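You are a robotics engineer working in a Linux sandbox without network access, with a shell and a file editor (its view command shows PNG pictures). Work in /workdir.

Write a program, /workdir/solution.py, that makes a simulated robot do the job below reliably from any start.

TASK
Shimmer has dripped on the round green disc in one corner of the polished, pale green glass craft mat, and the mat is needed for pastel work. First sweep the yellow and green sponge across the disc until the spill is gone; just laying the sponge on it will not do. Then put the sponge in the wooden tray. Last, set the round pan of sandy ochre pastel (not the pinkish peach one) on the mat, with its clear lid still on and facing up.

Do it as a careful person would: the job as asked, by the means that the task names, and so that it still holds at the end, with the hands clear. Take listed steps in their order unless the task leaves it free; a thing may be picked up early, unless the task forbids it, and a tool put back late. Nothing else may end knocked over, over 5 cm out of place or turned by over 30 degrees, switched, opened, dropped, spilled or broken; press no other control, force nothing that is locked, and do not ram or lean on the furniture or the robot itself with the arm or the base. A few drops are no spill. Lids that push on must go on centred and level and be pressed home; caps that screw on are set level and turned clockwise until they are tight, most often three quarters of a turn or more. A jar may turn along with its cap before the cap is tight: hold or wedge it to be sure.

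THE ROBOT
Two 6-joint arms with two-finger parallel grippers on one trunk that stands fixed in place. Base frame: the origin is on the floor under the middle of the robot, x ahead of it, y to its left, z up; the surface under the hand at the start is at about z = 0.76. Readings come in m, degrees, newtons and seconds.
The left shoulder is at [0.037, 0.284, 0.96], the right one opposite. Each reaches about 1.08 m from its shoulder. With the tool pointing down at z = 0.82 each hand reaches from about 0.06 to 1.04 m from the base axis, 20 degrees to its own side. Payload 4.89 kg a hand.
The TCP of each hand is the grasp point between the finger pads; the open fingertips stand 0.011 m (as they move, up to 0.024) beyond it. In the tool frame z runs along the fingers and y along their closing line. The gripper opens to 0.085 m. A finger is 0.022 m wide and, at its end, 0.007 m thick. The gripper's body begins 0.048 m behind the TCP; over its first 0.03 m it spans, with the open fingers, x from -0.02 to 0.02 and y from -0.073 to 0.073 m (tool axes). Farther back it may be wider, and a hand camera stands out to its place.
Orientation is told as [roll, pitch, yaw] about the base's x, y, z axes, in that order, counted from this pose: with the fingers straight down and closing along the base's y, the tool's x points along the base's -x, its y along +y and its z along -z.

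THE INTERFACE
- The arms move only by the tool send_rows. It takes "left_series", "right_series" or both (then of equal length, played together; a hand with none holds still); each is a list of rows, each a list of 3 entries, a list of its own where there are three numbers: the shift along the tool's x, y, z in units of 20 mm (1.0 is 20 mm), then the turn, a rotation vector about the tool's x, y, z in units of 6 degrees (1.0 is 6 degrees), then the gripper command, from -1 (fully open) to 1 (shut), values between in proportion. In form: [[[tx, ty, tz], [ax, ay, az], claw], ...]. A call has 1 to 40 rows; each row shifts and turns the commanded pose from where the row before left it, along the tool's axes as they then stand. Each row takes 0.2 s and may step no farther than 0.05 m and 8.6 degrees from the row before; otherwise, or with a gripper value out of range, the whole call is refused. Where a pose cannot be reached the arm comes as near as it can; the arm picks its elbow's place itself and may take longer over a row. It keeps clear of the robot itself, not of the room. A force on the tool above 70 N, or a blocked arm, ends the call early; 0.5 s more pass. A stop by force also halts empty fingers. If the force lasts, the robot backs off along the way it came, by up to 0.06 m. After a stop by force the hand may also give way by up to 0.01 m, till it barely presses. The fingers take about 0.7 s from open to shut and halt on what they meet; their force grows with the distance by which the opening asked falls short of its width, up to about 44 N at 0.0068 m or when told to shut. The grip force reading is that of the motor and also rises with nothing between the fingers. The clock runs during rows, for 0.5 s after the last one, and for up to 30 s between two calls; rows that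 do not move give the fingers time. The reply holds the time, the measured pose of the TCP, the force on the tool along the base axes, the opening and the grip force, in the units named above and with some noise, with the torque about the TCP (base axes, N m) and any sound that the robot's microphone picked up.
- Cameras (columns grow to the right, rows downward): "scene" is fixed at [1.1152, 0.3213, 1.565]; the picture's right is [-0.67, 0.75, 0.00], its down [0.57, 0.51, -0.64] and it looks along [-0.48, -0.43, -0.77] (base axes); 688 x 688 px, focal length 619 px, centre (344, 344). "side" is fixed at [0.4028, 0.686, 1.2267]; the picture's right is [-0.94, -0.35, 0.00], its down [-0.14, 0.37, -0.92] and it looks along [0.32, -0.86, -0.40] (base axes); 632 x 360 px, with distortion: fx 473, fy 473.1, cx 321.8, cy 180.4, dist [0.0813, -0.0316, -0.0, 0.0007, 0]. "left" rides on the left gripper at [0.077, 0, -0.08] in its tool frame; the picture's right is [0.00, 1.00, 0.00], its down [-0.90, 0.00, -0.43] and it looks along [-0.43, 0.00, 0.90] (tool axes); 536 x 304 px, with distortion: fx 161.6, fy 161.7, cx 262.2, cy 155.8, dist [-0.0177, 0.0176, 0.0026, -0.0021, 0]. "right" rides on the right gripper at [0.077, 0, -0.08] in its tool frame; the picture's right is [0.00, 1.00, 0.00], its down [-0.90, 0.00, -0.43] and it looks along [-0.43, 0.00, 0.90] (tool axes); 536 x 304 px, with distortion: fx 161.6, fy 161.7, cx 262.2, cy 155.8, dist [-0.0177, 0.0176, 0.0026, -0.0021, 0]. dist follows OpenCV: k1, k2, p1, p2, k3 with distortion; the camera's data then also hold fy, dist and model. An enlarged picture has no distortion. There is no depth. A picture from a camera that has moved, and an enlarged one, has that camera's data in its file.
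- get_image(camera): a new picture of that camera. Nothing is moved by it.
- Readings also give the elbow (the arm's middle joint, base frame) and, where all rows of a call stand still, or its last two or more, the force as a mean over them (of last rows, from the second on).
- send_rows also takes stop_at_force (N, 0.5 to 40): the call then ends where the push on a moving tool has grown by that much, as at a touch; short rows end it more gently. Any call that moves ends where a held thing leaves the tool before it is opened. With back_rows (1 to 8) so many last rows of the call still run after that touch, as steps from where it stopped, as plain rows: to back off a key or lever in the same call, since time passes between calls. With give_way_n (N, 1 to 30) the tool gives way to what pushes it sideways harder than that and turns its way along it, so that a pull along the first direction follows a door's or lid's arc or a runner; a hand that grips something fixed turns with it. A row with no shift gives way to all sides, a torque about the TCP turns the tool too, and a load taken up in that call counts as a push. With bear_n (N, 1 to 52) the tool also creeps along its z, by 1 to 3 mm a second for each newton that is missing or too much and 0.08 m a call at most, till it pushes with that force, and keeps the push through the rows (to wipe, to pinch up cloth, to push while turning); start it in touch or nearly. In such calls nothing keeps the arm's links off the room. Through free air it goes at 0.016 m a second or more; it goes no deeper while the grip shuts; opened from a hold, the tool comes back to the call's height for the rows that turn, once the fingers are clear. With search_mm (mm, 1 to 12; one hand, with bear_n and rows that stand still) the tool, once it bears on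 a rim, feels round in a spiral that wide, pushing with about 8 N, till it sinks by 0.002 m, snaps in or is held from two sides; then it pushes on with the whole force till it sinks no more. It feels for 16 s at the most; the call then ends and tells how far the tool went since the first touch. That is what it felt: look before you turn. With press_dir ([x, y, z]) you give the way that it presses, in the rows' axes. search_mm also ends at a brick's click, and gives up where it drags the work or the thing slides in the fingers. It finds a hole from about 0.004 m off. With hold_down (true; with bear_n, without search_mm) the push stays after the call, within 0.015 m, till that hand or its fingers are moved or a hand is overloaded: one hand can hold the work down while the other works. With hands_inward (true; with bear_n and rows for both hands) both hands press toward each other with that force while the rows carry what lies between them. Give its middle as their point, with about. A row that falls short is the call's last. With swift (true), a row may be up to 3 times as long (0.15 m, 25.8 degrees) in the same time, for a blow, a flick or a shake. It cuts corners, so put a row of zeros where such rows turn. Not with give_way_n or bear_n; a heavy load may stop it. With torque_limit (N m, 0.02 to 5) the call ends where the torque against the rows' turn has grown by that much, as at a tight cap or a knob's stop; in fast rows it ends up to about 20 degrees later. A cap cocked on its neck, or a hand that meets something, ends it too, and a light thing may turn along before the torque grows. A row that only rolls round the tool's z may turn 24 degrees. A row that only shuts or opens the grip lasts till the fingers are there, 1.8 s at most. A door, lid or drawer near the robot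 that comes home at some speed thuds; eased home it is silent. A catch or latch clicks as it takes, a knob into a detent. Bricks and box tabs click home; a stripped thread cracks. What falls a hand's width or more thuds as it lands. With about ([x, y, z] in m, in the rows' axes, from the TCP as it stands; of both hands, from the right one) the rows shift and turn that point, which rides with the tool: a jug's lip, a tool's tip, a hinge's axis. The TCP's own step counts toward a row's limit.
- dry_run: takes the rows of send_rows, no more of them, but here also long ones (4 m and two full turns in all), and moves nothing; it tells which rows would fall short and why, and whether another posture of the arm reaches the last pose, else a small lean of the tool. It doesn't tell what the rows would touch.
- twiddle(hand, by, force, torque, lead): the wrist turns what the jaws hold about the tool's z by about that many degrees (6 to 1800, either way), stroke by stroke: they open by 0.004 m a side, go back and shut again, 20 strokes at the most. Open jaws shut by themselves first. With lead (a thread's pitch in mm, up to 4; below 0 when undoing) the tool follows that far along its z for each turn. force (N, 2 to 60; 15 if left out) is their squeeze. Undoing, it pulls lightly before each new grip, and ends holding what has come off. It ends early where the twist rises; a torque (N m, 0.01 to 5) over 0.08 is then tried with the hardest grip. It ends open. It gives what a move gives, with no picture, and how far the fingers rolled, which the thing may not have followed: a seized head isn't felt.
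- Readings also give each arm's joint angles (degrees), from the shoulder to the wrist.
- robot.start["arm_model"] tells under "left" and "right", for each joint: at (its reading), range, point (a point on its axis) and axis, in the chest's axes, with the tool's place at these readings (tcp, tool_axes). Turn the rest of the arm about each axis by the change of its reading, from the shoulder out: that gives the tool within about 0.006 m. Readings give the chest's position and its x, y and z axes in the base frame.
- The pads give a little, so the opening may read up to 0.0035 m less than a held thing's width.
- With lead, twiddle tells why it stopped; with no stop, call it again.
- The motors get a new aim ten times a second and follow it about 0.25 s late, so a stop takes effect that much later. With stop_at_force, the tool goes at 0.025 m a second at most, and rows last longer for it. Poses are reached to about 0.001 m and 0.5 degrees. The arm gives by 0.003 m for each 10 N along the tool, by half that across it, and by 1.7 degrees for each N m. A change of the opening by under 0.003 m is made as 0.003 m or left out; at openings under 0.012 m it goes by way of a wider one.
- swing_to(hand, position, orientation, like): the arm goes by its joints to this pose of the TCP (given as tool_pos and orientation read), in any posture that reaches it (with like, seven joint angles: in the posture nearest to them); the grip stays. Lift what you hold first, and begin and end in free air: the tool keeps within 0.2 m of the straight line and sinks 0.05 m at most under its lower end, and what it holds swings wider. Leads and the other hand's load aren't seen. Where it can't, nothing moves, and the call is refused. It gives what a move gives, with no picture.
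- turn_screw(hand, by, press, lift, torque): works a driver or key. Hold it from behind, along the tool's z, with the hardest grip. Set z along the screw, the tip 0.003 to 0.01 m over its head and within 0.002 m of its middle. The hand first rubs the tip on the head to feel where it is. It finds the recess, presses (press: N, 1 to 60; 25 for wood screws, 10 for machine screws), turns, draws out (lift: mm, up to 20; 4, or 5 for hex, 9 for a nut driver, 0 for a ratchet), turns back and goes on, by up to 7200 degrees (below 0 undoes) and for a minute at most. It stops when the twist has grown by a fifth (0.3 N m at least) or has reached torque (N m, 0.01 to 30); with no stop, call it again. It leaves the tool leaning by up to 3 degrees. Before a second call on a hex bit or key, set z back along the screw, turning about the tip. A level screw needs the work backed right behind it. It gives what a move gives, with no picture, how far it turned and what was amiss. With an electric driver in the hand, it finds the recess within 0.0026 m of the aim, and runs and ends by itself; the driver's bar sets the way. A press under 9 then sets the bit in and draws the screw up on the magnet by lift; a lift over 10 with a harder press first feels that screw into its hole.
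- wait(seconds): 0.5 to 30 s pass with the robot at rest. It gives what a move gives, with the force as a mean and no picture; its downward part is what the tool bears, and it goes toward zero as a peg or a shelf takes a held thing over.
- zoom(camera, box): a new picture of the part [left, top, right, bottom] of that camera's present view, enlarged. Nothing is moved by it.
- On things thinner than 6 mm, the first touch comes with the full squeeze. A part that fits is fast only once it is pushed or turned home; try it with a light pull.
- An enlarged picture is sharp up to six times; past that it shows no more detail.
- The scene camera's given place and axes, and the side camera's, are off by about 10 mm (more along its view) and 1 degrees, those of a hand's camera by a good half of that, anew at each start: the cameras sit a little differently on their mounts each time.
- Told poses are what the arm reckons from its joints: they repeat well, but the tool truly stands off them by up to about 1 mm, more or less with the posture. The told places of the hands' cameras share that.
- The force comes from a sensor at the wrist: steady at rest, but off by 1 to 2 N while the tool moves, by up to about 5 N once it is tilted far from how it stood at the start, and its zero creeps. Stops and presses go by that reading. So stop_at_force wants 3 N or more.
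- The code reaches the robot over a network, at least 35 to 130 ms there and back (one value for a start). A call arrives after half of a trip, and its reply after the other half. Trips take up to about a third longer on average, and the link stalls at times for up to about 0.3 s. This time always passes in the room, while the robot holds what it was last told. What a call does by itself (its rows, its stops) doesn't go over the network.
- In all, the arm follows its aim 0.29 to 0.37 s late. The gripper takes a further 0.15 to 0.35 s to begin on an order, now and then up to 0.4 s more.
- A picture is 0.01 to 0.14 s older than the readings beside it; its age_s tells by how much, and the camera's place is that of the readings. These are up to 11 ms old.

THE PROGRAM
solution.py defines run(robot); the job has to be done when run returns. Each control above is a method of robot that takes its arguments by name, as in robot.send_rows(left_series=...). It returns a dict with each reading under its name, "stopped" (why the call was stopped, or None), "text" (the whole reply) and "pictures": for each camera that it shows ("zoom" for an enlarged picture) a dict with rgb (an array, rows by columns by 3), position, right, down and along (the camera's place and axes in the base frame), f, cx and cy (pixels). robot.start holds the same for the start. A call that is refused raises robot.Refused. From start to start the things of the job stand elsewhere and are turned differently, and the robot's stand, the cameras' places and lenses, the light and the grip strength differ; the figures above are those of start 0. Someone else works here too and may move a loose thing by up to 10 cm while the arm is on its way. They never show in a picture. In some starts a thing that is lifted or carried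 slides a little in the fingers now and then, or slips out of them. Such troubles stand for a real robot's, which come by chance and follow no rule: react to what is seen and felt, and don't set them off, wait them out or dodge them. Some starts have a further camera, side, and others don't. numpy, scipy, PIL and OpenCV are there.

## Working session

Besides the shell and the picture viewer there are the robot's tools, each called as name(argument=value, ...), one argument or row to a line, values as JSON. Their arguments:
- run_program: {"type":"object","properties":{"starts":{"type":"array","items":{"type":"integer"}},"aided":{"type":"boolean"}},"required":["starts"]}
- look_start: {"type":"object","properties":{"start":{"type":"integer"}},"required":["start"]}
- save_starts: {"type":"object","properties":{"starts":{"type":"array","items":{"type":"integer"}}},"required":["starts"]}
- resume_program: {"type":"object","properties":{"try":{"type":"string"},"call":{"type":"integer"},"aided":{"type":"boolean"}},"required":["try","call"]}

Start 0 reads:
t: 0.0
left_tool_pos: [0.6402, 0.1854, 1.0692]
left_orientation: [-0.1, 0.1, 0.0]
left_ft_force: [0.0, 0.0, 0.0]
left_moment: [0.0, 0.0, 0.0]
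left_opening: 0.0853
left_finger_force: 0.0
left_joint angles: [9.6, 16.9, 0.0, 81.2, 98.0, 89.9, 9.6]
left_elbow: [0.181, 0.3919, 1.367]
right_tool_pos: [0.57, -0.2437, 1.0044]
right_orientation: [0.0, 0.0, -0.1]
right_ft_force: [0.0, 0.0, 0.0]
right_moment: [0.0, 0.0, 0.0]
right_opening: 0.0853
right_finger_force: 0.1
right_joint angles: [4.7, 7.4, 0.0, 102.7, 110.1, 90.0, 4.8]
right_elbow: [0.1141, -0.4089, 1.3811]
chest position: [-0.0001, -0.0001, 0.96]
chest axes: [[1.0, -0.0002, 0.0], [0.0002, 1.0, 0.0], [0.0, 0.0, 1.0]]
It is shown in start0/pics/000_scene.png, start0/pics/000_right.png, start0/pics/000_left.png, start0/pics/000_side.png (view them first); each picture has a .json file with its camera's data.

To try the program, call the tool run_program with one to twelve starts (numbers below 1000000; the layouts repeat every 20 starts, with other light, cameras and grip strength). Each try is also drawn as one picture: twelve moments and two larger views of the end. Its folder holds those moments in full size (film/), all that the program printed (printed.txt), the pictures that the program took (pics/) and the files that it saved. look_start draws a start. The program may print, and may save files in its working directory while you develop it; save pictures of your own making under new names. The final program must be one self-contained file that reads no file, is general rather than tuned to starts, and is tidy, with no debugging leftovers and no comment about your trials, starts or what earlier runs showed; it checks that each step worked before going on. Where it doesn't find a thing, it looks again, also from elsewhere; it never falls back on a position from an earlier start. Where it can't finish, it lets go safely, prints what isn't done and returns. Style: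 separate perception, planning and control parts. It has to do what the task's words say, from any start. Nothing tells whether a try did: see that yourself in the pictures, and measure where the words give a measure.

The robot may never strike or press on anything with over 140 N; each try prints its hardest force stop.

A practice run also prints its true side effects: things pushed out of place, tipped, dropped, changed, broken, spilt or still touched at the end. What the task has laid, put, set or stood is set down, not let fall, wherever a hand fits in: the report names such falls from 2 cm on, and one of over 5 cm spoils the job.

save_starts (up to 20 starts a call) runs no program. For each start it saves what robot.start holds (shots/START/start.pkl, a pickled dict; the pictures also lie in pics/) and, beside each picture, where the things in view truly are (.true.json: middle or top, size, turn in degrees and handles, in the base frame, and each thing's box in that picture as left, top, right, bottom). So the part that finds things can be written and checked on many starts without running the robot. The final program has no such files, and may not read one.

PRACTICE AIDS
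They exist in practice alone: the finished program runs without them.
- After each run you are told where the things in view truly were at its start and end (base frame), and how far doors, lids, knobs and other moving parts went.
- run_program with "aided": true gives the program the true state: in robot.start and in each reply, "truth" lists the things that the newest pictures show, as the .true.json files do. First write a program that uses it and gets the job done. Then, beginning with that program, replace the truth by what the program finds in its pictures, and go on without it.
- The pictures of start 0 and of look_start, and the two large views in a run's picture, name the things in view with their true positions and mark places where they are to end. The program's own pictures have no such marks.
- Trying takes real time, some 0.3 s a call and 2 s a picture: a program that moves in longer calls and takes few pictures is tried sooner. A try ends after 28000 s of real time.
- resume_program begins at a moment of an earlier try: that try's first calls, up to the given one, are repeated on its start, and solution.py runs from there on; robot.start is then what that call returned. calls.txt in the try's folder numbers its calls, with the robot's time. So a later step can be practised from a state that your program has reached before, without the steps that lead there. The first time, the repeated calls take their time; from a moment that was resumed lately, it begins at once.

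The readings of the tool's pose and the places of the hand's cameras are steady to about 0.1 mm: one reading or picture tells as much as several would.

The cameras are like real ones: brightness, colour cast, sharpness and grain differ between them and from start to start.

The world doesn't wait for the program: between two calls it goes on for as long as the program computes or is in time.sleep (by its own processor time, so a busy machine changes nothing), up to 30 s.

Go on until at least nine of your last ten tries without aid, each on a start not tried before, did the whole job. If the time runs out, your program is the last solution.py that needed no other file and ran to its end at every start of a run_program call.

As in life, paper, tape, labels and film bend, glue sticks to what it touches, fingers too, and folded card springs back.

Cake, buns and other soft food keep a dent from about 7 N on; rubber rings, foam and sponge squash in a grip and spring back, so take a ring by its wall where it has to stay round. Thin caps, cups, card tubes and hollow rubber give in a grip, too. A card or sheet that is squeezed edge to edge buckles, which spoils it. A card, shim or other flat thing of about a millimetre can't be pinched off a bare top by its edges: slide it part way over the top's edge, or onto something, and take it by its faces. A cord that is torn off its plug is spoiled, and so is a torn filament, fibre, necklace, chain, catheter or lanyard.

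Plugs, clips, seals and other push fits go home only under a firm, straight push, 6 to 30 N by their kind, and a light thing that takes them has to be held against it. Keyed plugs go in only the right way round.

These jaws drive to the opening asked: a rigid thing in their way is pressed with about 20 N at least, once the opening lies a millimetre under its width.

```bash
cd /workdir; ls -laR . | head -50; cat start0/pics/*.json; nproc; python3 -c "import cv2, scipy, numpy; print(cv2.__version__, scipy.__version__, numpy.__version__)"
```

```text
.:
total 16
drwxr-xr-x  4 agent agent 4096 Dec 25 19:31 .
drwxr-xr-x 22 root  root  4096 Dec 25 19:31 ..
drwxr-xr-x  2 agent agent 4096 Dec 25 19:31 pics
drwxr-xr-x  3 agent agent 4096 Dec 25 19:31 start0

./pics:
total 8
drwxr-xr-x 2 agent agent 4096 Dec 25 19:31 .
drwxr-xr-x 4 agent agent 4096 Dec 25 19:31 ..

./start0:
total 12
drwxr-xr-x 3 agent agent 4096 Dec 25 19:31 .
drwxr-xr-x 4 agent agent 4096 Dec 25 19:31 ..
drwxr-xr-x 2 agent agent 4096 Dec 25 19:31 pics

./start0/pics:
total 1416
drwxr-xr-x 2 agent agent   4096 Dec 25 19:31 .
drwxr-xr-x 3 agent agent   4096 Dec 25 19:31 ..
-rw-r--r-- 1 agent agent    276 Jan  1  1970 000_left.json
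-rw-r--r-- 1 agent agent 205965 Jan  1  1970 000_left.png
-rw-r--r-- 1 agent agent    273 Jan  1  1970 000_right.json
-rw-r--r-- 1 agent agent 248697 Jan  1  1970 000_right.png
-rw-r--r-- 1 agent agent    197 Jan  1  1970 000_scene.json
-rw-r--r-- 1 agent agent 639258 Jan  1  1970 000_scene.png
-rw-r--r-- 1 agent agent    274 Jan  1  1970 000_side.json
-rw-r--r-- 1 agent agent 320342 Jan  1  1970 000_side.png
{"position": [0.5645, 0.1858, 1.1484], "right": [-0.0002, 1.0, -0.0016], "down": [0.9029, 0.0009, 0.4297], "along": [0.4297, -0.0014, -0.9029], "f": 161.6, "cx": 262.2, "cy": 155.8, "fy": 161.7, "dist": [-0.0177, 0.0176, 0.0026, -0.0021, 0], "model": "radial", "age_s": 0.048}{"position": [0.4928, -0.2431, 1.0851], "right": [0.0007, 1.0, -0.0014], "down": [0.9029, -0.0001, 0.43], "along": [0.43, -0.0016, -0.9029], "f": 161.6, "cx": 262.2, "cy": 155.8, "fy": 161.7, "dist": [-0.0177, 0.0176, 0.0026, -0.0021, 0], "model": "radial", "age_s": 0.021}{"position": [1.1152, 0.3213, 1.565], "right": [-0.6659, 0.7461, 0.0], "down": [0.5728, 0.5112, -0.6408], "along": [-0.4781, -0.4267, -0.7677], "f": 618.7, "cx": 344.0, "cy": 344.0, "age_s": 0.045}{"position": [0.4028, 0.686, 1.2267], "right": [-0.9372, -0.3488, 0.0], "down": [-0.1382, 0.3714, -0.9181], "along": [0.3203, -0.8605, -0.3963], "f": 473.0, "cx": 321.8, "cy": 180.4, "fy": 473.1, "dist": [0.0813, -0.0316, -0.0, 0.0007, 0], "model": "radial", "age_s": 0.024}2
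4.12.0 1.16.1 2.3.5
```

View /workdir/start0/pics/000_scene.png

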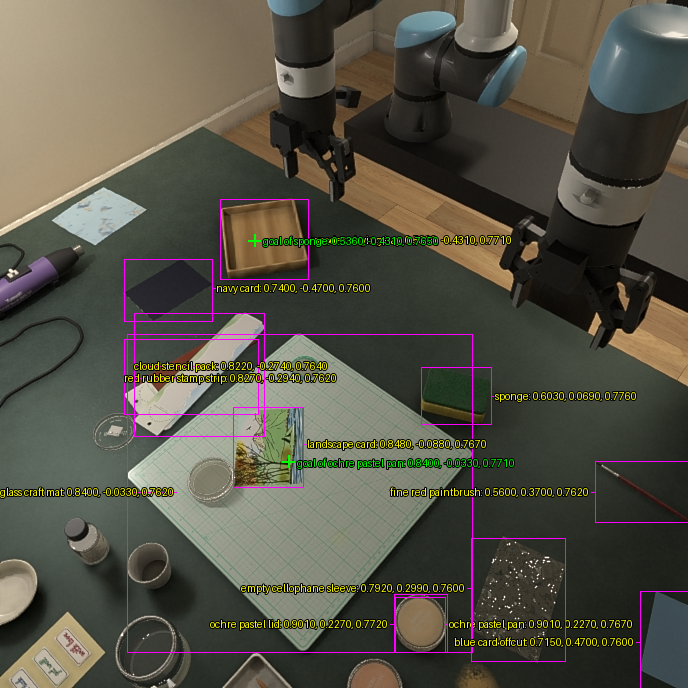

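View /workdir/start0/pics/000_right.png

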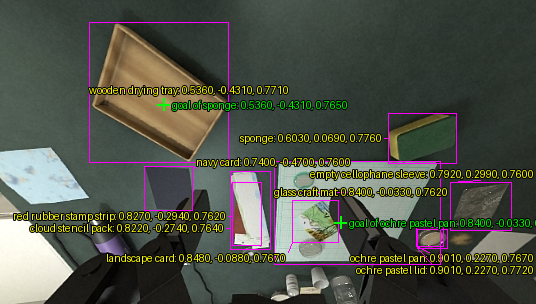

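View /workdir/start0/pics/000_left.png

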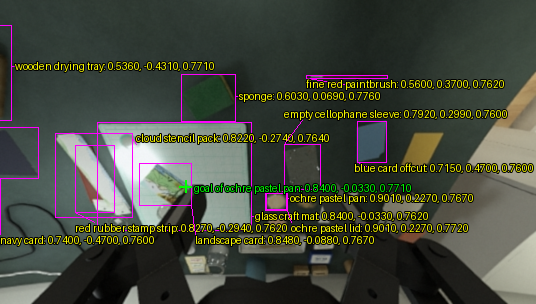

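View /workdir/start0/pics/000_side.png

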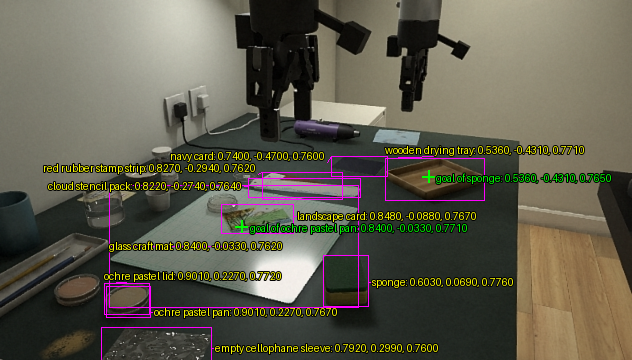

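save_starts(
  starts=[0,1,2,3,4,5,6,7,8,9,10,11,12,13,14,15,16,17,18,19],
)

```text
shots/0: start.pkl, pics/000_scene.true.json, pics/000_right.true.json, pics/000_left.true.json, pics/000_side.true.json
shots/1: start.pkl, pics/000_scene.true.json, pics/000_right.true.json, pics/000_left.true.json, pics/000_side.true.json
shots/2: start.pkl, pics/000_scene.true.json, pics/000_right.true.json, pics/000_left.true.json, pics/000_side.true.json
shots/3: start.pkl, pics/000_scene.true.json, pics/000_right.true.json, pics/000_left.true.json, pics/000_side.true.json
shots/4: start.pkl, pics/000_scene.true.json, pics/000_right.true.json, pics/000_left.true.json, pics/000_side.true.json
shots/5: start.pkl, pics/000_scene.true.json, pics/000_right.true.json, pics/000_left.true.json, pics/000_side.true.json
shots/6: start.pkl, pics/000_scene.true.json, pics/000_right.true.json, pics/000_left.true.json, pics/000_side.true.json
shots/7: start.pkl, pics/000_scene.true.json, pics/000_right.true.json, pics/000_left.true.json, pics/000_side.true.json
shots/8: start.pkl, pics/000_scene.true.json, pics/000_right.true.json, pics/000_left.true.json, pics/000_side.true.json
shots/9: start.pkl, pics/000_scene.true.json, pics/000_right.true.json, pics/000_left.true.json, pics/000_side.true.json
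shots/10: start.pkl, pics/000_scene.true.json, pics/000_right.true.json, pics/000_left.true.json, pics/000_side.true.json
shots/11: start.pkl, pics/000_scene.true.json, pics/000_right.true.json, pics/000_left.true.json, pics/000_side.true.json
shots/12: start.pkl, pics/000_scene.true.json, pics/000_right.true.json, pics/000_left.true.json, pics/000_side.true.json
shots/13: start.pkl, pics/000_scene.true.json, pics/000_right.true.json, pics/000_left.true.json, pics/000_side.true.json
shots/14: start.pkl, pics/000_scene.true.json, pics/000_right.true.json, pics/000_left.true.json, pics/000_side.true.json
shots/15: start.pkl, pics/000_scene.true.json, pics/000_right.true.json, pics/000_left.true.json, pics/000_side.true.json
shots/16: start.pkl, pics/000_scene.true.json, pics/000_right.true.json, pics/000_left.true.json, pics/000_side.true.json
shots/17: start.pkl, pics/000_scene.true.json, pics/000_right.true.json, pics/000_left.true.json, pics/000_side.true.json
shots/18: start.pkl, pics/000_scene.true.json, pics/000_right.true.json, pics/000_left.true.json, pics/000_side.true.json
shots/19: start.pkl, pics/000_scene.true.json, pics/000_right.true.json, pics/000_left.true.json, pics/000_side.true.json
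```

```bash
cd /workdir; ls shots/0 shots/0/pics; python3 -c "
import pickle,json
s=pickle.load(open('shots/0/start.pkl','rb'))
for k,v in s.items():
    if k=='pictures':
        for c,p in v.items(): print(c,{a:(b if a!='rgb' else b.shape) for a,b in p.items()})
    else: print(k,v)
"; cat shots/0/pics/000_scene.true.json
```

```text
shots/0:
pics
start.pkl

shots/0/pics:
000_left.json
000_left.png
000_left.true.json
000_right.json
000_right.png
000_right.true.json
000_scene.json
000_scene.png
000_scene.true.json
000_side.json
000_side.png
000_side.true.json
stopped None
text t: 0.0
left_tool_pos: [0.6402, 0.1854, 1.0692]
left_orientation: [-0.1, 0.1, 0.0]
left_ft_force: [0.0, 0.0, 0.0]
left_moment: [0.0, 0.0, 0.0]
left_opening: 0.0853
left_finger_force: 0.0
left_joint angles: [9.6, 16.9, 0.0, 81.2, 98.0, 89.9, 9.6]
left_elbow: [0.181, 0.3919, 1.367]
right_tool_pos: [0.57, -0.2437, 1.0044]
right_orientation: [0.0, 0.0, -0.1]
right_ft_force: [0.0, 0.0, 0.0]
right_moment: [0.0, 0.0, 0.0]
right_opening: 0.0853
right_finger_force: 0.1
right_joint angles: [4.7, 7.4, 0.0, 102.7, 110.1, 90.0, 4.8]
right_elbow: [0.1141, -0.4089, 1.3811]
chest position: [-0.0001, -0.0001, 0.96]
chest axes: [[1.0, -0.0002, 0.0], [0.0002, 1.0, 0.0], [0.0, 0.0, 1.0]]
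t 0.0
left_tool_pos [0.6402, 0.1854, 1.0692]
left_orientation [-0.1, 0.1, 0.0]
left_ft_force [0.0, 0.0, 0.0]
left_moment [0.0, 0.0, 0.0]
left_opening 0.0853
left_finger_force 0.0
left_joint angles [9.6, 16.9, 0.0, 81.2, 98.0, 89.9, 9.6]
left_elbow [0.181, 0.3919, 1.367]
right_tool_pos [0.57, -0.2437, 1.0044]
right_orientation [0.0, 0.0, -0.1]
right_ft_force [0.0, 0.0, 0.0]
right_moment [0.0, 0.0, 0.0]
right_opening 0.0853
right_finger_force 0.1
right_joint angles [4.7, 7.4, 0.0, 102.7, 110.1, 90.0, 4.8]
right_elbow [0.1141, -0.4089, 1.3811]
chest position [-0.0001, -0.0001, 0.96]
chest axes [[1.0, -0.0002, 0.0], [0.0002, 1.0, 0.0], [0.0, 0.0, 1.0]]
scene {'position': array([1.1152, 0.3213, 1.565 ]), 'right': array([-0.6659,  0.7461,  0.    ]), 'down': array([ 0.5728,  0.5112, -0.6408]), 'along': array([-0.4781, -0.4267, -0.7677]), 'f': 618.7, 'cx': 344.0, 'cy': 344.0, 'age_s': 0.045, 'rgb': (688, 688, 3)}
right {'position': array([ 0.4928, -0.2431,  1.0851]), 'right': array([ 7.0e-04,  1.0e+00, -1.4e-03]), 'down': array([ 9.029e-01, -1.000e-04,  4.300e-01]), 'along': array([ 0.43  , -0.0016, -0.9029]), 'f': 161.6, 'cx': 262.2, 'cy': 155.8, 'fy': 161.7, 'dist': array([-0.0177,  0.0176,  0.0026, -0.0021,  0.    ]), 'model': 'radial', 'age_s': 0.021, 'rgb': (304, 536, 3)}
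left {'position': array([0.5645, 0.1858, 1.1484]), 'right': array([-2.0e-04,  1.0e+00, -1.6e-03]), 'down': array([9.029e-01, 9.000e-04, 4.297e-01]), 'along': array([ 0.4297, -0.0014, -0.9029]), 'f': 161.6, 'cx': 262.2, 'cy': 155.8, 'fy': 161.7, 'dist': array([-0.0177,  0.0176,  0.0026, -0.0021,  0.    ]), 'model': 'radial', 'age_s': 0.048, 'rgb': (304, 536, 3)}
side {'position': array([0.4028, 0.686 , 1.2267]), 'right': array([-0.9372, -0.3488,  0.    ]), 'down': array([-0.1382,  0.3714, -0.9181]), 'along': array([ 0.3203, -0.8605, -0.3963]), 'f': 473.0, 'cx': 321.8, 'cy': 180.4, 'fy': 473.1, 'dist': array([ 0.0813, -0.0316, -0.    ,  0.0007,  0.    ]), 'model': 'radial', 'age_s': 0.024, 'rgb': (360, 632, 3)}
arm_model {'left': {'at': [9.61, 16.89, 0.0, 81.21, 98.04, 89.93, 9.59], 'range': [[-170.0, 170.0], [-95.0, 112.0], [0.0, 0.0], [2.0, 164.0], [-66.0, 273.0], [-170.0, 170.0], [-175.0, 175.0]], 'point': [[0.06, 0.42, 0.0], [0.037, 0.2839, 0.0], [0.037, 0.2839, 0.0], [0.1806, 0.3925, 0.4067], [0.5632, 0.3277, 0.3515], [0.542, 0.2025, 0.3515], [0.6405, 0.1857, 0.2514]], 'axis': [[0.0, 0.0, -1.0], [0.167, 0.986, 0.0], [0.0, 0.0, 0.0], [0.167, 0.986, 0.0], [-0.167, -0.986, 0.0], [0.986, -0.167, -0.0011], [0.0012, 0.0009, 1.0]], 'slides': [False, False, False, False, False, False, False], 'tcp': [0.6403, 0.1855, 0.1093], 'tool_axes': [[-1.0, 0.0003, 0.0012], [0.0003, 1.0, -0.0009], [-0.0012, -0.0009, -1.0]]}, 'right': {'at': [4.73, 7.43, 0.0, 102.68, 110.07, 90.03, 4.78], 'range': [[-170.0, 170.0], [-95.0, 112.0], [0.0, 0.0], [2.0, 164.0], [-66.0, 273.0], [-170.0, 170.0], [-175.0, 175.0]], 'point': [[0.06, -0.42, 0.0], [0.0486, -0.2825, 0.0], [0.0486, -0.2825, 0.0], [0.1142, -0.4085, 0.4214], [0.4811, -0.3782, 0.2867], [0.4706, -0.2516, 0.2867], [0.5702, -0.2434, 0.1866]],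 'axis': [[0.0, 0.0, 1.0], [-0.0824, 0.9966, 0.0], [0.0, 0.0, 0.0], [-0.0824, 0.9966, 0.0], [0.0824, -0.9966, 0.0], [-0.9966, -0.0824, 0.0007], [-0.0007, -0.0005, -1.0]], 'slides': [False, False, False, False, False, False, False], 'tcp': [0.5701, -0.2435, 0.0445], 'tool_axes': [[-1.0, 0.001, 0.0007], [0.001, 1.0, -0.0005], [-0.0007, -0.0005, -1.0]]}}
{"time_s": 0.0, "things": [{"name": "sponge", "centre": [0.603, 0.069, 0.776], "corners": [[0.649, 0.04, 0.763], [0.612, 0.122, 0.777], [0.557, 0.097, 0.763], [0.594, 0.016, 0.763]], "top_z": 0.792, "box": [421, 367, 491, 424]}, {"name": "wooden drying tray", "top": [0.536, -0.431, 0.765], "size": [0.176, 0.136], "yaw": -127.0}, {"name": "ochre pastel pan", "centre": [0.901, 0.227, 0.767], "size": [0.061, 0.061, 0.013], "yaw": -4.0, "tilt": 0, "foot_top_z": [0.76, 0.773], "box": [395, 597, 445, 652]}, {"name": "glass craft mat", "centre": [0.84, -0.033, 0.762], "size": [0.356, 0.356, 0.005], "yaw": -90.0, "tilt": 0, "foot_top_z": [0.76, 0.765], "box": [127, 334, 472, 652]}, {"name": "wooden drying tray", "centre": [0.536, -0.431, 0.771], "size": [0.19, 0.15, 0.022], "yaw": -127.0, "tilt": 0, "foot_top_z": [0.76, 0.782], "box": [220, 199, 308, 279]}, {"name": "red rubber stamp strip", "centre": [0.827, -0.294, 0.762], "size": [0.058, 0.225, 0.003], "yaw": -99.0, "tilt": 0, "foot_top_z": [0.76, 0.763], "box": [124, 339, 258, 414]}, {"name": "cloud stencil pack", "centre": [0.822, -0.274, 0.764], "size": [0.062, 0.262, 0.002], "yaw": -81.0, "tilt": 0, "foot_top_z": [0.762, 0.765], "box": [134, 313, 264, 436]}, {"name": "empty cellophane sleeve", "centre": [0.792, 0.299, 0.76], "corners": [[0.865, 0.273, 0.762], [0.845, 0.356, 0.762], [0.719, 0.324, 0.76], [0.739, 0.242, 0.761]], "top_z": 0.762, "own_corners": [[0.719, 0.324, 0.76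], [0.739, 0.242, 0.761], [0.865, 0.273, 0.762], [0.845, 0.356, 0.762]], "lies_open": 1.0, "box": [471, 538, 565, 661]}, {"name": "fine red paintbrush", "centre": [0.56, 0.37, 0.762], "size": [0.178, 0.005, 0.005], "yaw": -90.0, "tilt": 0, "foot_top_z": [0.759, 0.766], "box": [595, 461, 688, 522]}, {"name": "navy card", "centre": [0.74, -0.47, 0.76], "size": [0.128, 0.098, 0.0], "yaw": -4.0, "tilt": 0, "foot_top_z": [0.76, 0.76], "box": [124, 259, 212, 321]}, {"name": "ochre pastel lid", "centre": [0.901, 0.227, 0.772], "size": [0.063, 0.061, 0.01], "yaw": -4.0, "tilt": 0, "foot_top_z": [0.767, 0.777], "box": [394, 594, 447, 652]}, {"name": "landscape card", "centre": [0.848, -0.088, 0.767], "size": [0.128, 0.098, 0.003], "yaw": -136.0, "tilt": 0, "foot_top_z": [0.765, 0.768], "box": [233, 407, 303, 487]}, {"name": "blue card offcut", "centre": [0.715, 0.47, 0.76], "size": [0.1, 0.07, 0.0], "yaw": 14.0, "tilt": 0, "foot_top_z": [0.76, 0.76], "box": [640, 591, 688, 688]}]}
```

```bash
cd /workdir; mkdir -p v; cat > mont.py <<'E'
import pickle,json,numpy as np,cv2
S=[pickle.load(open(f'shots/{i}/start.pkl','rb')) for i in range(20)]
for g in range(5):
    ims=[]
    for i in range(g*4,g*4+4):
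        im=S[i]['pictures']['scene']['rgb'].copy()
        im=cv2.resize(im,(688,688))
        cv2.putText(im,str(i),(10,30),0,1,(255,0,0),2)
        ims.append(im)
    m=np.vstack([np.hstack(ims[:2]),np.hstack(ims[2:])])
    cv2.imwrite(f'v/scene{g}.png',m[...,::-1])
for i,s in enumerate(S):
    print(i,{k:(p['rgb'].shape[:2],np.round(p['position'],2).tolist(),p['f']) for k,p in s['pictures'].items() if k in('scene','side')}, s['pictures']['left']['f'],s['pictures']['left']['rgb'].shape, s['left_tool_pos'],s['right_tool_pos'],s['chest position'])
    th={}
    for c in s['pictures']:
        for t in json.load(open(f'shots/{i}/pics/000_{c}.true.json'))['things']:
            if 'centre' in t: th[t['name']]=t
    for n in ['sponge','wooden drying tray','ochre pastel pan','glass craft mat','landscape card']:
        t=th.get(n)
        print('    ',n,t and (t['centre'],t.get('size'),t.get('yaw'),t.get('top_z')))
    print('    ',[n for n in th])
E
python3 mont.py
```

```text
0 {'scene': ((688, 688), [1.12, 0.32, 1.56], 618.7), 'side': ((360, 632), [0.4, 0.69, 1.23], 473.0)} 161.6 (304, 536, 3) [0.6402, 0.1854, 1.0692] [0.57, -0.2437, 1.0044] [-0.0001, -0.0001, 0.96]
     sponge ([0.603, 0.069, 0.776], None, None, 0.792)
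     wooden drying tray ([0.536, -0.431, 0.771], [0.19, 0.15, 0.022], -127.0, None)
     ochre pastel pan ([0.901, 0.227, 0.767], [0.061, 0.061, 0.013], -4.0, None)
     glass craft mat ([0.84, -0.033, 0.762], [0.356, 0.356, 0.005], -90.0, None)
     landscape card ([0.848, -0.088, 0.767], [0.128, 0.098, 0.003], -136.0, None)
     ['sponge', 'ochre pastel pan', 'glass craft mat', 'wooden drying tray', 'red rubber stamp strip', 'cloud stencil pack', 'empty cellophane sleeve', 'fine red paintbrush', 'navy card', 'ochre pastel lid', 'landscape card', 'blue card offcut']
1 {'scene': ((688, 688), [1.12, -0.46, 1.56], 635.3), 'side': ((360, 632), [0.04, 1.08, 1.26], 473.0)} 161.6 (304, 536, 3) [0.5875, 0.2495, 0.9808] [0.669, -0.195, 1.0062] [0.0001, -0.0001, 0.9599]
     sponge ([0.458, 0.215, 0.776], None, None, 0.792)
     wooden drying tray ([0.39, -0.319, 0.771], [0.19, 0.15, 0.022], -36.0, None)
     ochre pastel pan ([0.851, 0.277, 0.767], [0.061, 0.061, 0.013], -4.0, None)
     glass craft mat ([0.79, 0.017, 0.762], [0.356, 0.356, 0.005], -90.0, None)
     landscape card ([0.798, -0.038, 0.767], [0.128, 0.098, 0.003], -136.0, None)
     ['sponge', 'ochre pastel pan', 'glass craft mat', 'red rubber stamp strip', 'cloud stencil pack', 'empty cellophane sleeve', 'fine red paintbrush', 'landscape card', 'navy card', 'ochre pastel lid', 'clear shimmer pot', 'blue card offcut', 'small glaze swatch', 'clear pot lid', 'wooden drying tray']
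2 {'scene': ((688, 688), [1.05, 0.27, 1.65], 651.6), 'side': ((360, 632), [0.04, 1.01, 1.18], 473.0)} 161.6 (304, 536, 3) [0.5422, 0.1419, 1.0075] [0.5881, -0.2974, 0.9889] [-0.0, 0.0, 0.96]
     sponge ([0.452, 0.128, 0.776], None, None, 0.792)
     wooden drying tray ([0.483, -0.299, 0.771], [0.19, 0.15, 0.022], 103.0, None)
     ochre pastel pan ([0.901, 0.177, 0.767], [0.061, 0.061, 0.013], -4.0, None)
     glass craft mat ([0.84, -0.083, 0.762], [0.356, 0.356, 0.005], -90.0, None)
     landscape card ([0.848, -0.138, 0.767], [0.128, 0.098, 0.003], -136.0, None)
     ['sponge', 'ochre pastel pan', 'glass craft mat', 'wooden drying tray', 'fine red paintbrush', 'red rubber stamp strip', 'cloud stencil pack', 'navy card', 'empty cellophane sleeve', 'landscape card', 'blue card offcut', 'ochre pastel lid', 'clear shimmer pot']
3 {'scene': ((688, 688), [0.01, -0.67, 1.36], 789.4), 'side': ((360, 632), [0.82, 1.13, 1.26], 473.0)} 161.6 (304, 536, 3) [0.5893, 0.2418, 0.9889] [0.5576, -0.3527, 1.0365] [-0.0, -0.0001, 0.96]
     sponge ([0.356, -0.037, 0.776], None, None, 0.792)
     wooden drying tray ([0.383, -0.285, 0.771], [0.19, 0.15, 0.022], 162.0, None)
     ochre pastel pan ([0.851, 0.227, 0.767], [0.061, 0.061, 0.013], -4.0, None)
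     glass craft mat ([0.79, -0.033, 0.762], [0.356, 0.356, 0.005], -90.0, None)
     landscape card None
     ['sponge', 'ochre pastel pan', 'glass craft mat', 'fine red paintbrush', 'empty cellophane sleeve', 'navy card', 'wooden drying tray', 'blue card offcut', 'ochre pastel lid', 'red rubber stamp strip', 'cloud stencil pack', 'peach pastel lid', 'peach pastel pan', 'blank card', 'yellow card offcut']
4 {'scene': ((688, 688), [1.06, 0.17, 1.66], 680.0), 'side': ((360, 632), [0.16, 0.85, 1.11], 473.0)} 161.6 (304, 536, 3) [0.6278, 0.2488, 1.0656] [0.6854, -0.2961, 1.0479] [0.0001, -0.0, 0.9599]
     sponge ([0.3, -0.07, 0.776], None, None, 0.792)
     wooden drying tray None
     ochre pastel pan ([0.801, 0.177, 0.767], [0.061, 0.061, 0.013], -4.0, None)
     glass craft mat ([0.74, -0.083, 0.762], [0.356, 0.356, 0.005], -90.0, None)
     landscape card ([0.748, -0.138, 0.767], [0.128, 0.098, 0.003], -136.0, None)
     ['sponge', 'ochre pastel pan', 'glass craft mat', 'cloud stencil pack', 'red rubber stamp strip', 'empty cellophane sleeve', 'landscape card', 'ochre pastel lid', 'clear shimmer pot', 'blue card offcut', 'small glaze swatch', 'clear pot lid', 'fine red paintbrush', 'navy card', 'blank card']
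5 {'scene': ((688, 688), [1.03, -0.09, 1.65], 613.1), 'side': ((360, 632), [0.13, 0.61, 1.28], 461.7)} 161.6 (304, 536, 3) [0.5356, 0.1668, 1.0214] [0.6605, -0.4434, 1.0362] [-0.0001, 0.0, 0.9601]
     sponge ([0.37, -0.038, 0.776], None, None, 0.792)
     wooden drying tray None
     ochre pastel pan ([0.801, 0.177, 0.767], [0.061, 0.061, 0.013], -4.0, None)
     glass craft mat ([0.74, -0.083, 0.762], [0.356, 0.356, 0.005], -90.0, None)
     landscape card ([0.748, -0.138, 0.767], [0.128, 0.098, 0.003], -136.0, None)
     ['sponge', 'ochre pastel pan', 'glass craft mat', 'navy card', 'red rubber stamp strip', 'cloud stencil pack', 'fine red paintbrush', 'empty cellophane sleeve', 'ochre pastel lid', 'small glaze swatch', 'clear pot lid', 'blue card offcut', 'heat tool switch', 'purple heat tool', 'landscape card']
6 {'scene': ((688, 688), [0.92, -0.98, 1.73], 874.2), 'side': ((360, 632), [0.21, -0.82, 1.21], 473.0)} 161.6 (304, 536, 3) [0.5448, 0.1313, 1.0336] [0.5582, -0.2589, 1.066] [-0.0, 0.0002, 0.96]
     sponge ([0.612, -0.056, 0.776], None, None, 0.792)
     wooden drying tray ([0.453, -0.213, 0.771], [0.19, 0.15, 0.022], -177.0, None)
     ochre pastel pan ([0.901, 0.177, 0.767], [0.061, 0.061, 0.013], -4.0, None)
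     glass craft mat ([0.84, -0.083, 0.762], [0.356, 0.356, 0.005], -90.0, None)
     landscape card ([0.848, -0.138, 0.767], [0.128, 0.098, 0.003], -136.0, None)
     ['sponge', 'ochre pastel pan', 'glass craft mat', 'wooden drying tray', 'fine red paintbrush', 'empty cellophane sleeve', 'red rubber stamp strip', 'cloud stencil pack', 'blue card offcut', 'landscape card', 'navy card', 'ochre pastel lid']
7 {'scene': ((688, 688), [1.12, 0.29, 1.57], 663.4), 'side': ((360, 632), [0.34, -0.89, 1.09], 471.7)} 161.6 (304, 536, 3) [0.596, 0.2522, 1.0703] [0.7191, -0.3158, 1.0155] [0.0001, 0.0, 0.9599]
     sponge ([0.458, 0.172, 0.776], None, None, 0.792)
     wooden drying tray ([0.414, -0.182, 0.771], [0.19, 0.15, 0.022], -159.0, None)
     ochre pastel pan ([0.851, 0.227, 0.767], [0.061, 0.061, 0.013], -4.0, None)
     glass craft mat ([0.79, -0.033, 0.762], [0.356, 0.356, 0.005], -90.0, None)
     landscape card ([0.798, -0.088, 0.767], [0.128, 0.098, 0.003], -136.0, None)
     ['sponge', 'ochre pastel pan', 'glass craft mat', 'red rubber stamp strip', 'cloud stencil pack', 'navy card', 'small glaze swatch', 'clear pot lid', 'fine red paintbrush', 'empty cellophane sleeve', 'landscape card', 'clear shimmer pot', 'blue card offcut', 'ochre pastel lid', 'wooden drying tray']
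8 {'scene': ((688, 688), [1.05, -0.51, 1.46], 687.3), 'side': ((360, 632), [0.1, -0.71, 1.15], 473.0)} 161.6 (304, 536, 3) [0.5331, 0.3142, 0.9896] [0.5885, -0.1979, 1.0442] [-0.0001, -0.0002, 0.96]
     sponge ([0.413, 0.25, 0.776], None, None, 0.792)
     wooden drying tray ([0.398, 0.05, 0.771], [0.19, 0.15, 0.022], 120.0, None)
     ochre pastel pan ([0.851, 0.277, 0.767], [0.061, 0.061, 0.013], -4.0, None)
     glass craft mat ([0.79, 0.017, 0.762], [0.356, 0.356, 0.005], -90.0, None)
     landscape card ([0.798, -0.038, 0.767], [0.128, 0.098, 0.003], -136.0, None)
     ['sponge', 'ochre pastel pan', 'glass craft mat', 'fine red paintbrush', 'empty cellophane sleeve', 'blue card offcut', 'red rubber stamp strip', 'cloud stencil pack', 'wooden drying tray', 'navy card', 'landscape card', 'ochre pastel lid', 'clear shimmer pot', 'yellow card offcut', 'small glaze swatch']
9 {'scene': ((688, 688), [0.22, -0.75, 1.37], 751.6), 'side': ((360, 632), [1.07, 0.57, 1.28], 369.9)} 161.6 (304, 536, 3) [0.643, 0.1883, 0.9734] [0.67, -0.3788, 1.0121] [0.0, 0.0002, 0.9601]
     sponge ([0.541, 0.087, 0.776], None, None, 0.792)
     wooden drying tray ([0.51, -0.362, 0.771], [0.19, 0.15, 0.022], -14.0, None)
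     ochre pastel pan ([0.851, 0.227, 0.767], [0.061, 0.061, 0.013], -4.0, None)
     glass craft mat ([0.79, -0.033, 0.762], [0.356, 0.356, 0.005], -90.0, None)
     landscape card None
     ['sponge', 'ochre pastel pan', 'glass craft mat', 'empty cellophane sleeve', 'navy card', 'red rubber stamp strip', 'ochre pastel lid', 'cloud stencil pack', 'wooden drying tray', 'fine red paintbrush', 'blue card offcut', 'peach pastel lid', 'peach pastel pan', 'small glaze swatch', 'clear pot lid']
10 {'scene': ((688, 688), [0.94, 0.48, 1.57], 677.3), 'side': ((360, 632), [0.28, 0.86, 1.17], 473.0)} 161.6 (304, 536, 3) [0.5376, 0.2695, 1.0674] [0.5951, -0.287, 1.0539] [0.0001, -0.0001, 0.9601]
     sponge ([0.338, 0.043, 0.776], None, None, 0.792)
     wooden drying tray ([0.386, -0.173, 0.771], [0.19, 0.15, 0.022], 70.0, None)
     ochre pastel pan ([0.801, 0.277, 0.767], [0.061, 0.061, 0.013], -4.0, None)
     glass craft mat ([0.74, 0.017, 0.762], [0.356, 0.356, 0.005], -90.0, None)
     landscape card ([0.748, -0.038, 0.767], [0.128, 0.098, 0.003], -136.0, None)
     ['sponge', 'ochre pastel pan', 'glass craft mat', 'red rubber stamp strip', 'navy card', 'cloud stencil pack', 'fine red paintbrush', 'empty cellophane sleeve', 'wooden drying tray', 'ochre pastel lid', 'blue card offcut', 'landscape card', 'small glaze swatch', 'clear pot lid', 'clear shimmer pot']
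11 {'scene': ((688, 688), [1.08, -0.35, 1.62], 584.9), 'side': ((360, 632), [0.17, -0.88, 1.12], 473.0)} 161.6 (304, 536, 3) [0.7083, 0.2219, 0.9699] [0.6565, -0.3254, 1.0696] [0.0, -0.0, 0.9601]
     sponge ([0.382, 0.113, 0.776], None, None, 0.792)
     wooden drying tray ([0.504, -0.26, 0.771], [0.19, 0.15, 0.022], 100.0, None)
     ochre pastel pan ([0.851, 0.177, 0.767], [0.061, 0.061, 0.013], -4.0, None)
     glass craft mat ([0.79, -0.083, 0.762], [0.356, 0.356, 0.005], -90.0, None)
     landscape card None
     ['sponge', 'ochre pastel pan', 'glass craft mat', 'empty cellophane sleeve', 'ochre pastel lid', 'blue card offcut', 'fine red paintbrush', 'peach pastel lid', 'peach pastel pan', 'blank card', 'red rubber stamp strip', 'cloud stencil pack', 'wooden drying tray', 'navy card', 'blue paintbrush']
12 {'scene': ((688, 688), [1.0, 0.56, 1.4], 657.7), 'side': ((360, 632), [-0.04, 1.02, 1.35], 473.0)} 161.6 (304, 536, 3) [0.6583, 0.1806, 1.0096] [0.5596, -0.3248, 0.9909] [0.0001, -0.0, 0.9599]
     sponge ([0.33, 0.18, 0.776], None, None, 0.792)
     wooden drying tray ([0.348, -0.277, 0.771], [0.19, 0.15, 0.022], 131.0, None)
     ochre pastel pan ([0.801, 0.177, 0.767], [0.061, 0.061, 0.013], -4.0, None)
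     glass craft mat ([0.74, -0.083, 0.762], [0.356, 0.356, 0.005], -90.0, None)
     landscape card ([0.748, -0.138, 0.767], [0.128, 0.098, 0.003], -136.0, None)
     ['sponge', 'ochre pastel pan', 'glass craft mat', 'empty cellophane sleeve', 'ochre pastel lid', 'red rubber stamp strip', 'cloud stencil pack', 'wooden drying tray', 'navy card', 'peach pastel lid', 'peach pastel pan', 'fine red paintbrush', 'blue card offcut', 'landscape card', 'blank card']
13 {'scene': ((688, 688), [1.04, 0.3, 1.55], 614.7), 'side': ((360, 632), [0.65, -1.03, 1.19], 451.8)} 161.6 (304, 536, 3) [0.5556, 0.0691, 1.0504] [0.5482, -0.3589, 1.059] [0.0, -0.0001, 0.9599]
     sponge ([0.392, -0.023, 0.776], None, None, 0.792)
     wooden drying tray ([0.433, -0.436, 0.771], [0.19, 0.15, 0.022], 24.0, None)
     ochre pastel pan ([0.851, 0.177, 0.767], [0.061, 0.061, 0.013], -4.0, None)
     glass craft mat ([0.79, -0.083, 0.762], [0.356, 0.356, 0.005], -90.0, None)
     landscape card ([0.798, -0.138, 0.767], [0.128, 0.098, 0.003], -136.0, None)
     ['sponge', 'ochre pastel pan', 'glass craft mat', 'wooden drying tray', 'navy card', 'red rubber stamp strip', 'cloud stencil pack', 'fine red paintbrush', 'empty cellophane sleeve', 'ochre pastel lid', 'landscape card']
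14 {'scene': ((688, 688), [0.98, 0.19, 1.69], 651.4), 'side': ((360, 632), [0.33, -0.89, 1.22], 473.0)} 161.6 (304, 536, 3) [0.6907, 0.2997, 1.0582] [0.6111, -0.3358, 1.0615] [-0.0001, -0.0002, 0.9599]
     sponge ([0.304, 0.043, 0.776], None, None, 0.792)
     wooden drying tray None
     ochre pastel pan ([0.801, 0.227, 0.767], [0.061, 0.061, 0.013], -4.0, None)
     glass craft mat ([0.74, -0.033, 0.762], [0.356, 0.356, 0.005], -90.0, None)
     landscape card None
     ['sponge', 'ochre pastel pan', 'glass craft mat', 'empty cellophane sleeve', 'ochre pastel lid', 'red rubber stamp strip', 'cloud stencil pack', 'navy card', 'blue card offcut', 'peach pastel lid', 'blank card', 'peach pastel pan', 'fine red paintbrush', 'small glaze swatch', 'clear pot lid']
15 {'scene': ((688, 688), [0.91, 0.42, 1.57], 611.4), 'side': ((360, 632), [0.21, -0.86, 1.21], 453.3)} 161.6 (304, 536, 3) [0.5379, 0.1579, 1.0744] [0.5933, -0.3773, 0.9963] [0.0001, 0.0001, 0.9602]
     sponge ([0.395, 0.019, 0.776], None, None, 0.792)
     wooden drying tray ([0.442, -0.348, 0.771], [0.19, 0.15, 0.022], 14.0, None)
     ochre pastel pan ([0.851, 0.227, 0.767], [0.061, 0.061, 0.013], -4.0, None)
     glass craft mat ([0.79, -0.033, 0.762], [0.356, 0.356, 0.005], -90.0, None)
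     landscape card ([0.798, -0.088, 0.767], [0.128, 0.098, 0.003], -136.0, None)
     ['sponge', 'ochre pastel pan', 'glass craft mat', 'navy card', 'wooden drying tray', 'red rubber stamp strip', 'cloud stencil pack', 'fine red paintbrush', 'empty cellophane sleeve', 'landscape card', 'small glaze swatch', 'clear pot lid', 'heat tool switch', 'purple heat tool', 'ochre pastel lid']
16 {'scene': ((688, 688), [0.55, -0.9, 1.37], 567.2), 'side': ((360, 632), [0.89, 0.99, 1.38], 473.0)} 161.6 (304, 536, 3) [0.5709, 0.2059, 1.0401] [0.5353, -0.2889, 1.0566] [-0.0001, 0.0001, 0.9599]
     sponge ([0.499, 0.041, 0.776], None, None, 0.792)
     wooden drying tray ([0.42, -0.387, 0.771], [0.19, 0.15, 0.022], -72.0, None)
     ochre pastel pan ([0.801, 0.227, 0.767], [0.061, 0.061, 0.013], -4.0, None)
     glass craft mat ([0.74, -0.033, 0.762], [0.356, 0.356, 0.005], -90.0, None)
     landscape card ([0.748, -0.088, 0.767], [0.128, 0.098, 0.003], -136.0, None)
     ['sponge', 'ochre pastel pan', 'glass craft mat', 'empty cellophane sleeve', 'wooden drying tray', 'fine red paintbrush', 'red rubber stamp strip', 'ochre pastel lid', 'cloud stencil pack', 'navy card', 'blue card offcut', 'landscape card', 'peach pastel lid', 'peach pastel pan', 'blank card']
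17 {'scene': ((688, 688), [1.11, 0.46, 1.47], 722.8), 'side': ((360, 632), [0.25, -0.84, 1.24], 473.0)} 161.6 (304, 536, 3) [0.6515, 0.2606, 1.0206] [0.6903, -0.4076, 1.0145] [-0.0001, 0.0001, 0.9599]
     sponge ([0.597, 0.067, 0.776], None, None, 0.792)
     wooden drying tray ([0.458, -0.275, 0.771], [0.19, 0.15, 0.022], 174.0, None)
     ochre pastel pan ([0.901, 0.177, 0.767], [0.061, 0.061, 0.013], -4.0, None)
     glass craft mat ([0.84, -0.083, 0.762], [0.356, 0.356, 0.005], -90.0, None)
     landscape card ([0.848, -0.138, 0.767], [0.128, 0.098, 0.003], -136.0, None)
     ['sponge', 'ochre pastel pan', 'glass craft mat', 'fine red paintbrush', 'navy card', 'red rubber stamp strip', 'empty cellophane sleeve', 'cloud stencil pack', 'blue card offcut', 'ochre pastel lid', 'wooden drying tray', 'small glaze swatch', 'clear pot lid', 'landscape card', 'blank card']
18 {'scene': ((688, 688), [0.81, -0.57, 1.59], 617.1), 'side': ((360, 632), [0.86, 0.93, 1.24], 473.0)} 161.6 (304, 536, 3) [0.643, 0.3741, 1.0146] [0.5656, -0.1924, 0.9864] [-0.0002, -0.0001, 0.96]
     sponge ([0.453, 0.2, 0.776], None, None, 0.792)
     wooden drying tray ([0.306, -0.041, 0.771], [0.19, 0.15, 0.022], -85.0, None)
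     ochre pastel pan ([0.801, 0.227, 0.767], [0.061, 0.061, 0.013], -4.0, None)
     glass craft mat ([0.74, -0.033, 0.762], [0.356, 0.356, 0.005], -90.0, None)
     landscape card ([0.748, -0.088, 0.767], [0.128, 0.098, 0.003], -136.0, None)
     ['sponge', 'ochre pastel pan', 'glass craft mat', 'empty cellophane sleeve', 'blue card offcut', 'cloud stencil pack', 'red rubber stamp strip', 'landscape card', 'fine red paintbrush', 'ochre pastel lid', 'blank card', 'yellow card offcut', 'clear shimmer pot', 'navy card', 'wooden drying tray']
19 {'scene': ((688, 688), [0.88, -0.71, 1.55], 545.0), 'side': ((360, 632), [0.13, -0.89, 1.19], 473.0)} 161.6 (304, 536, 3) [0.5438, 0.1323, 1.077] [0.5307, -0.3082, 1.0269] [0.0002, -0.0002, 0.9599]
     sponge ([0.493, -0.09, 0.776], None, None, 0.792)
     wooden drying tray ([0.398, -0.401, 0.771], [0.19, 0.15, 0.022], 11.0, None)
     ochre pastel pan ([0.851, 0.177, 0.767], [0.061, 0.061, 0.013], -4.0, None)
     glass craft mat ([0.79, -0.083, 0.762], [0.356, 0.356, 0.005], -90.0, None)
     landscape card ([0.798, -0.138, 0.767], [0.128, 0.098, 0.003], -136.0, None)
     ['sponge', 'ochre pastel pan', 'glass craft mat', 'wooden drying tray', 'red rubber stamp strip', 'cloud stencil pack', 'fine red paintbrush', 'navy card', 'empty cellophane sleeve', 'landscape card', 'ochre pastel lid', 'blue card offcut']
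```

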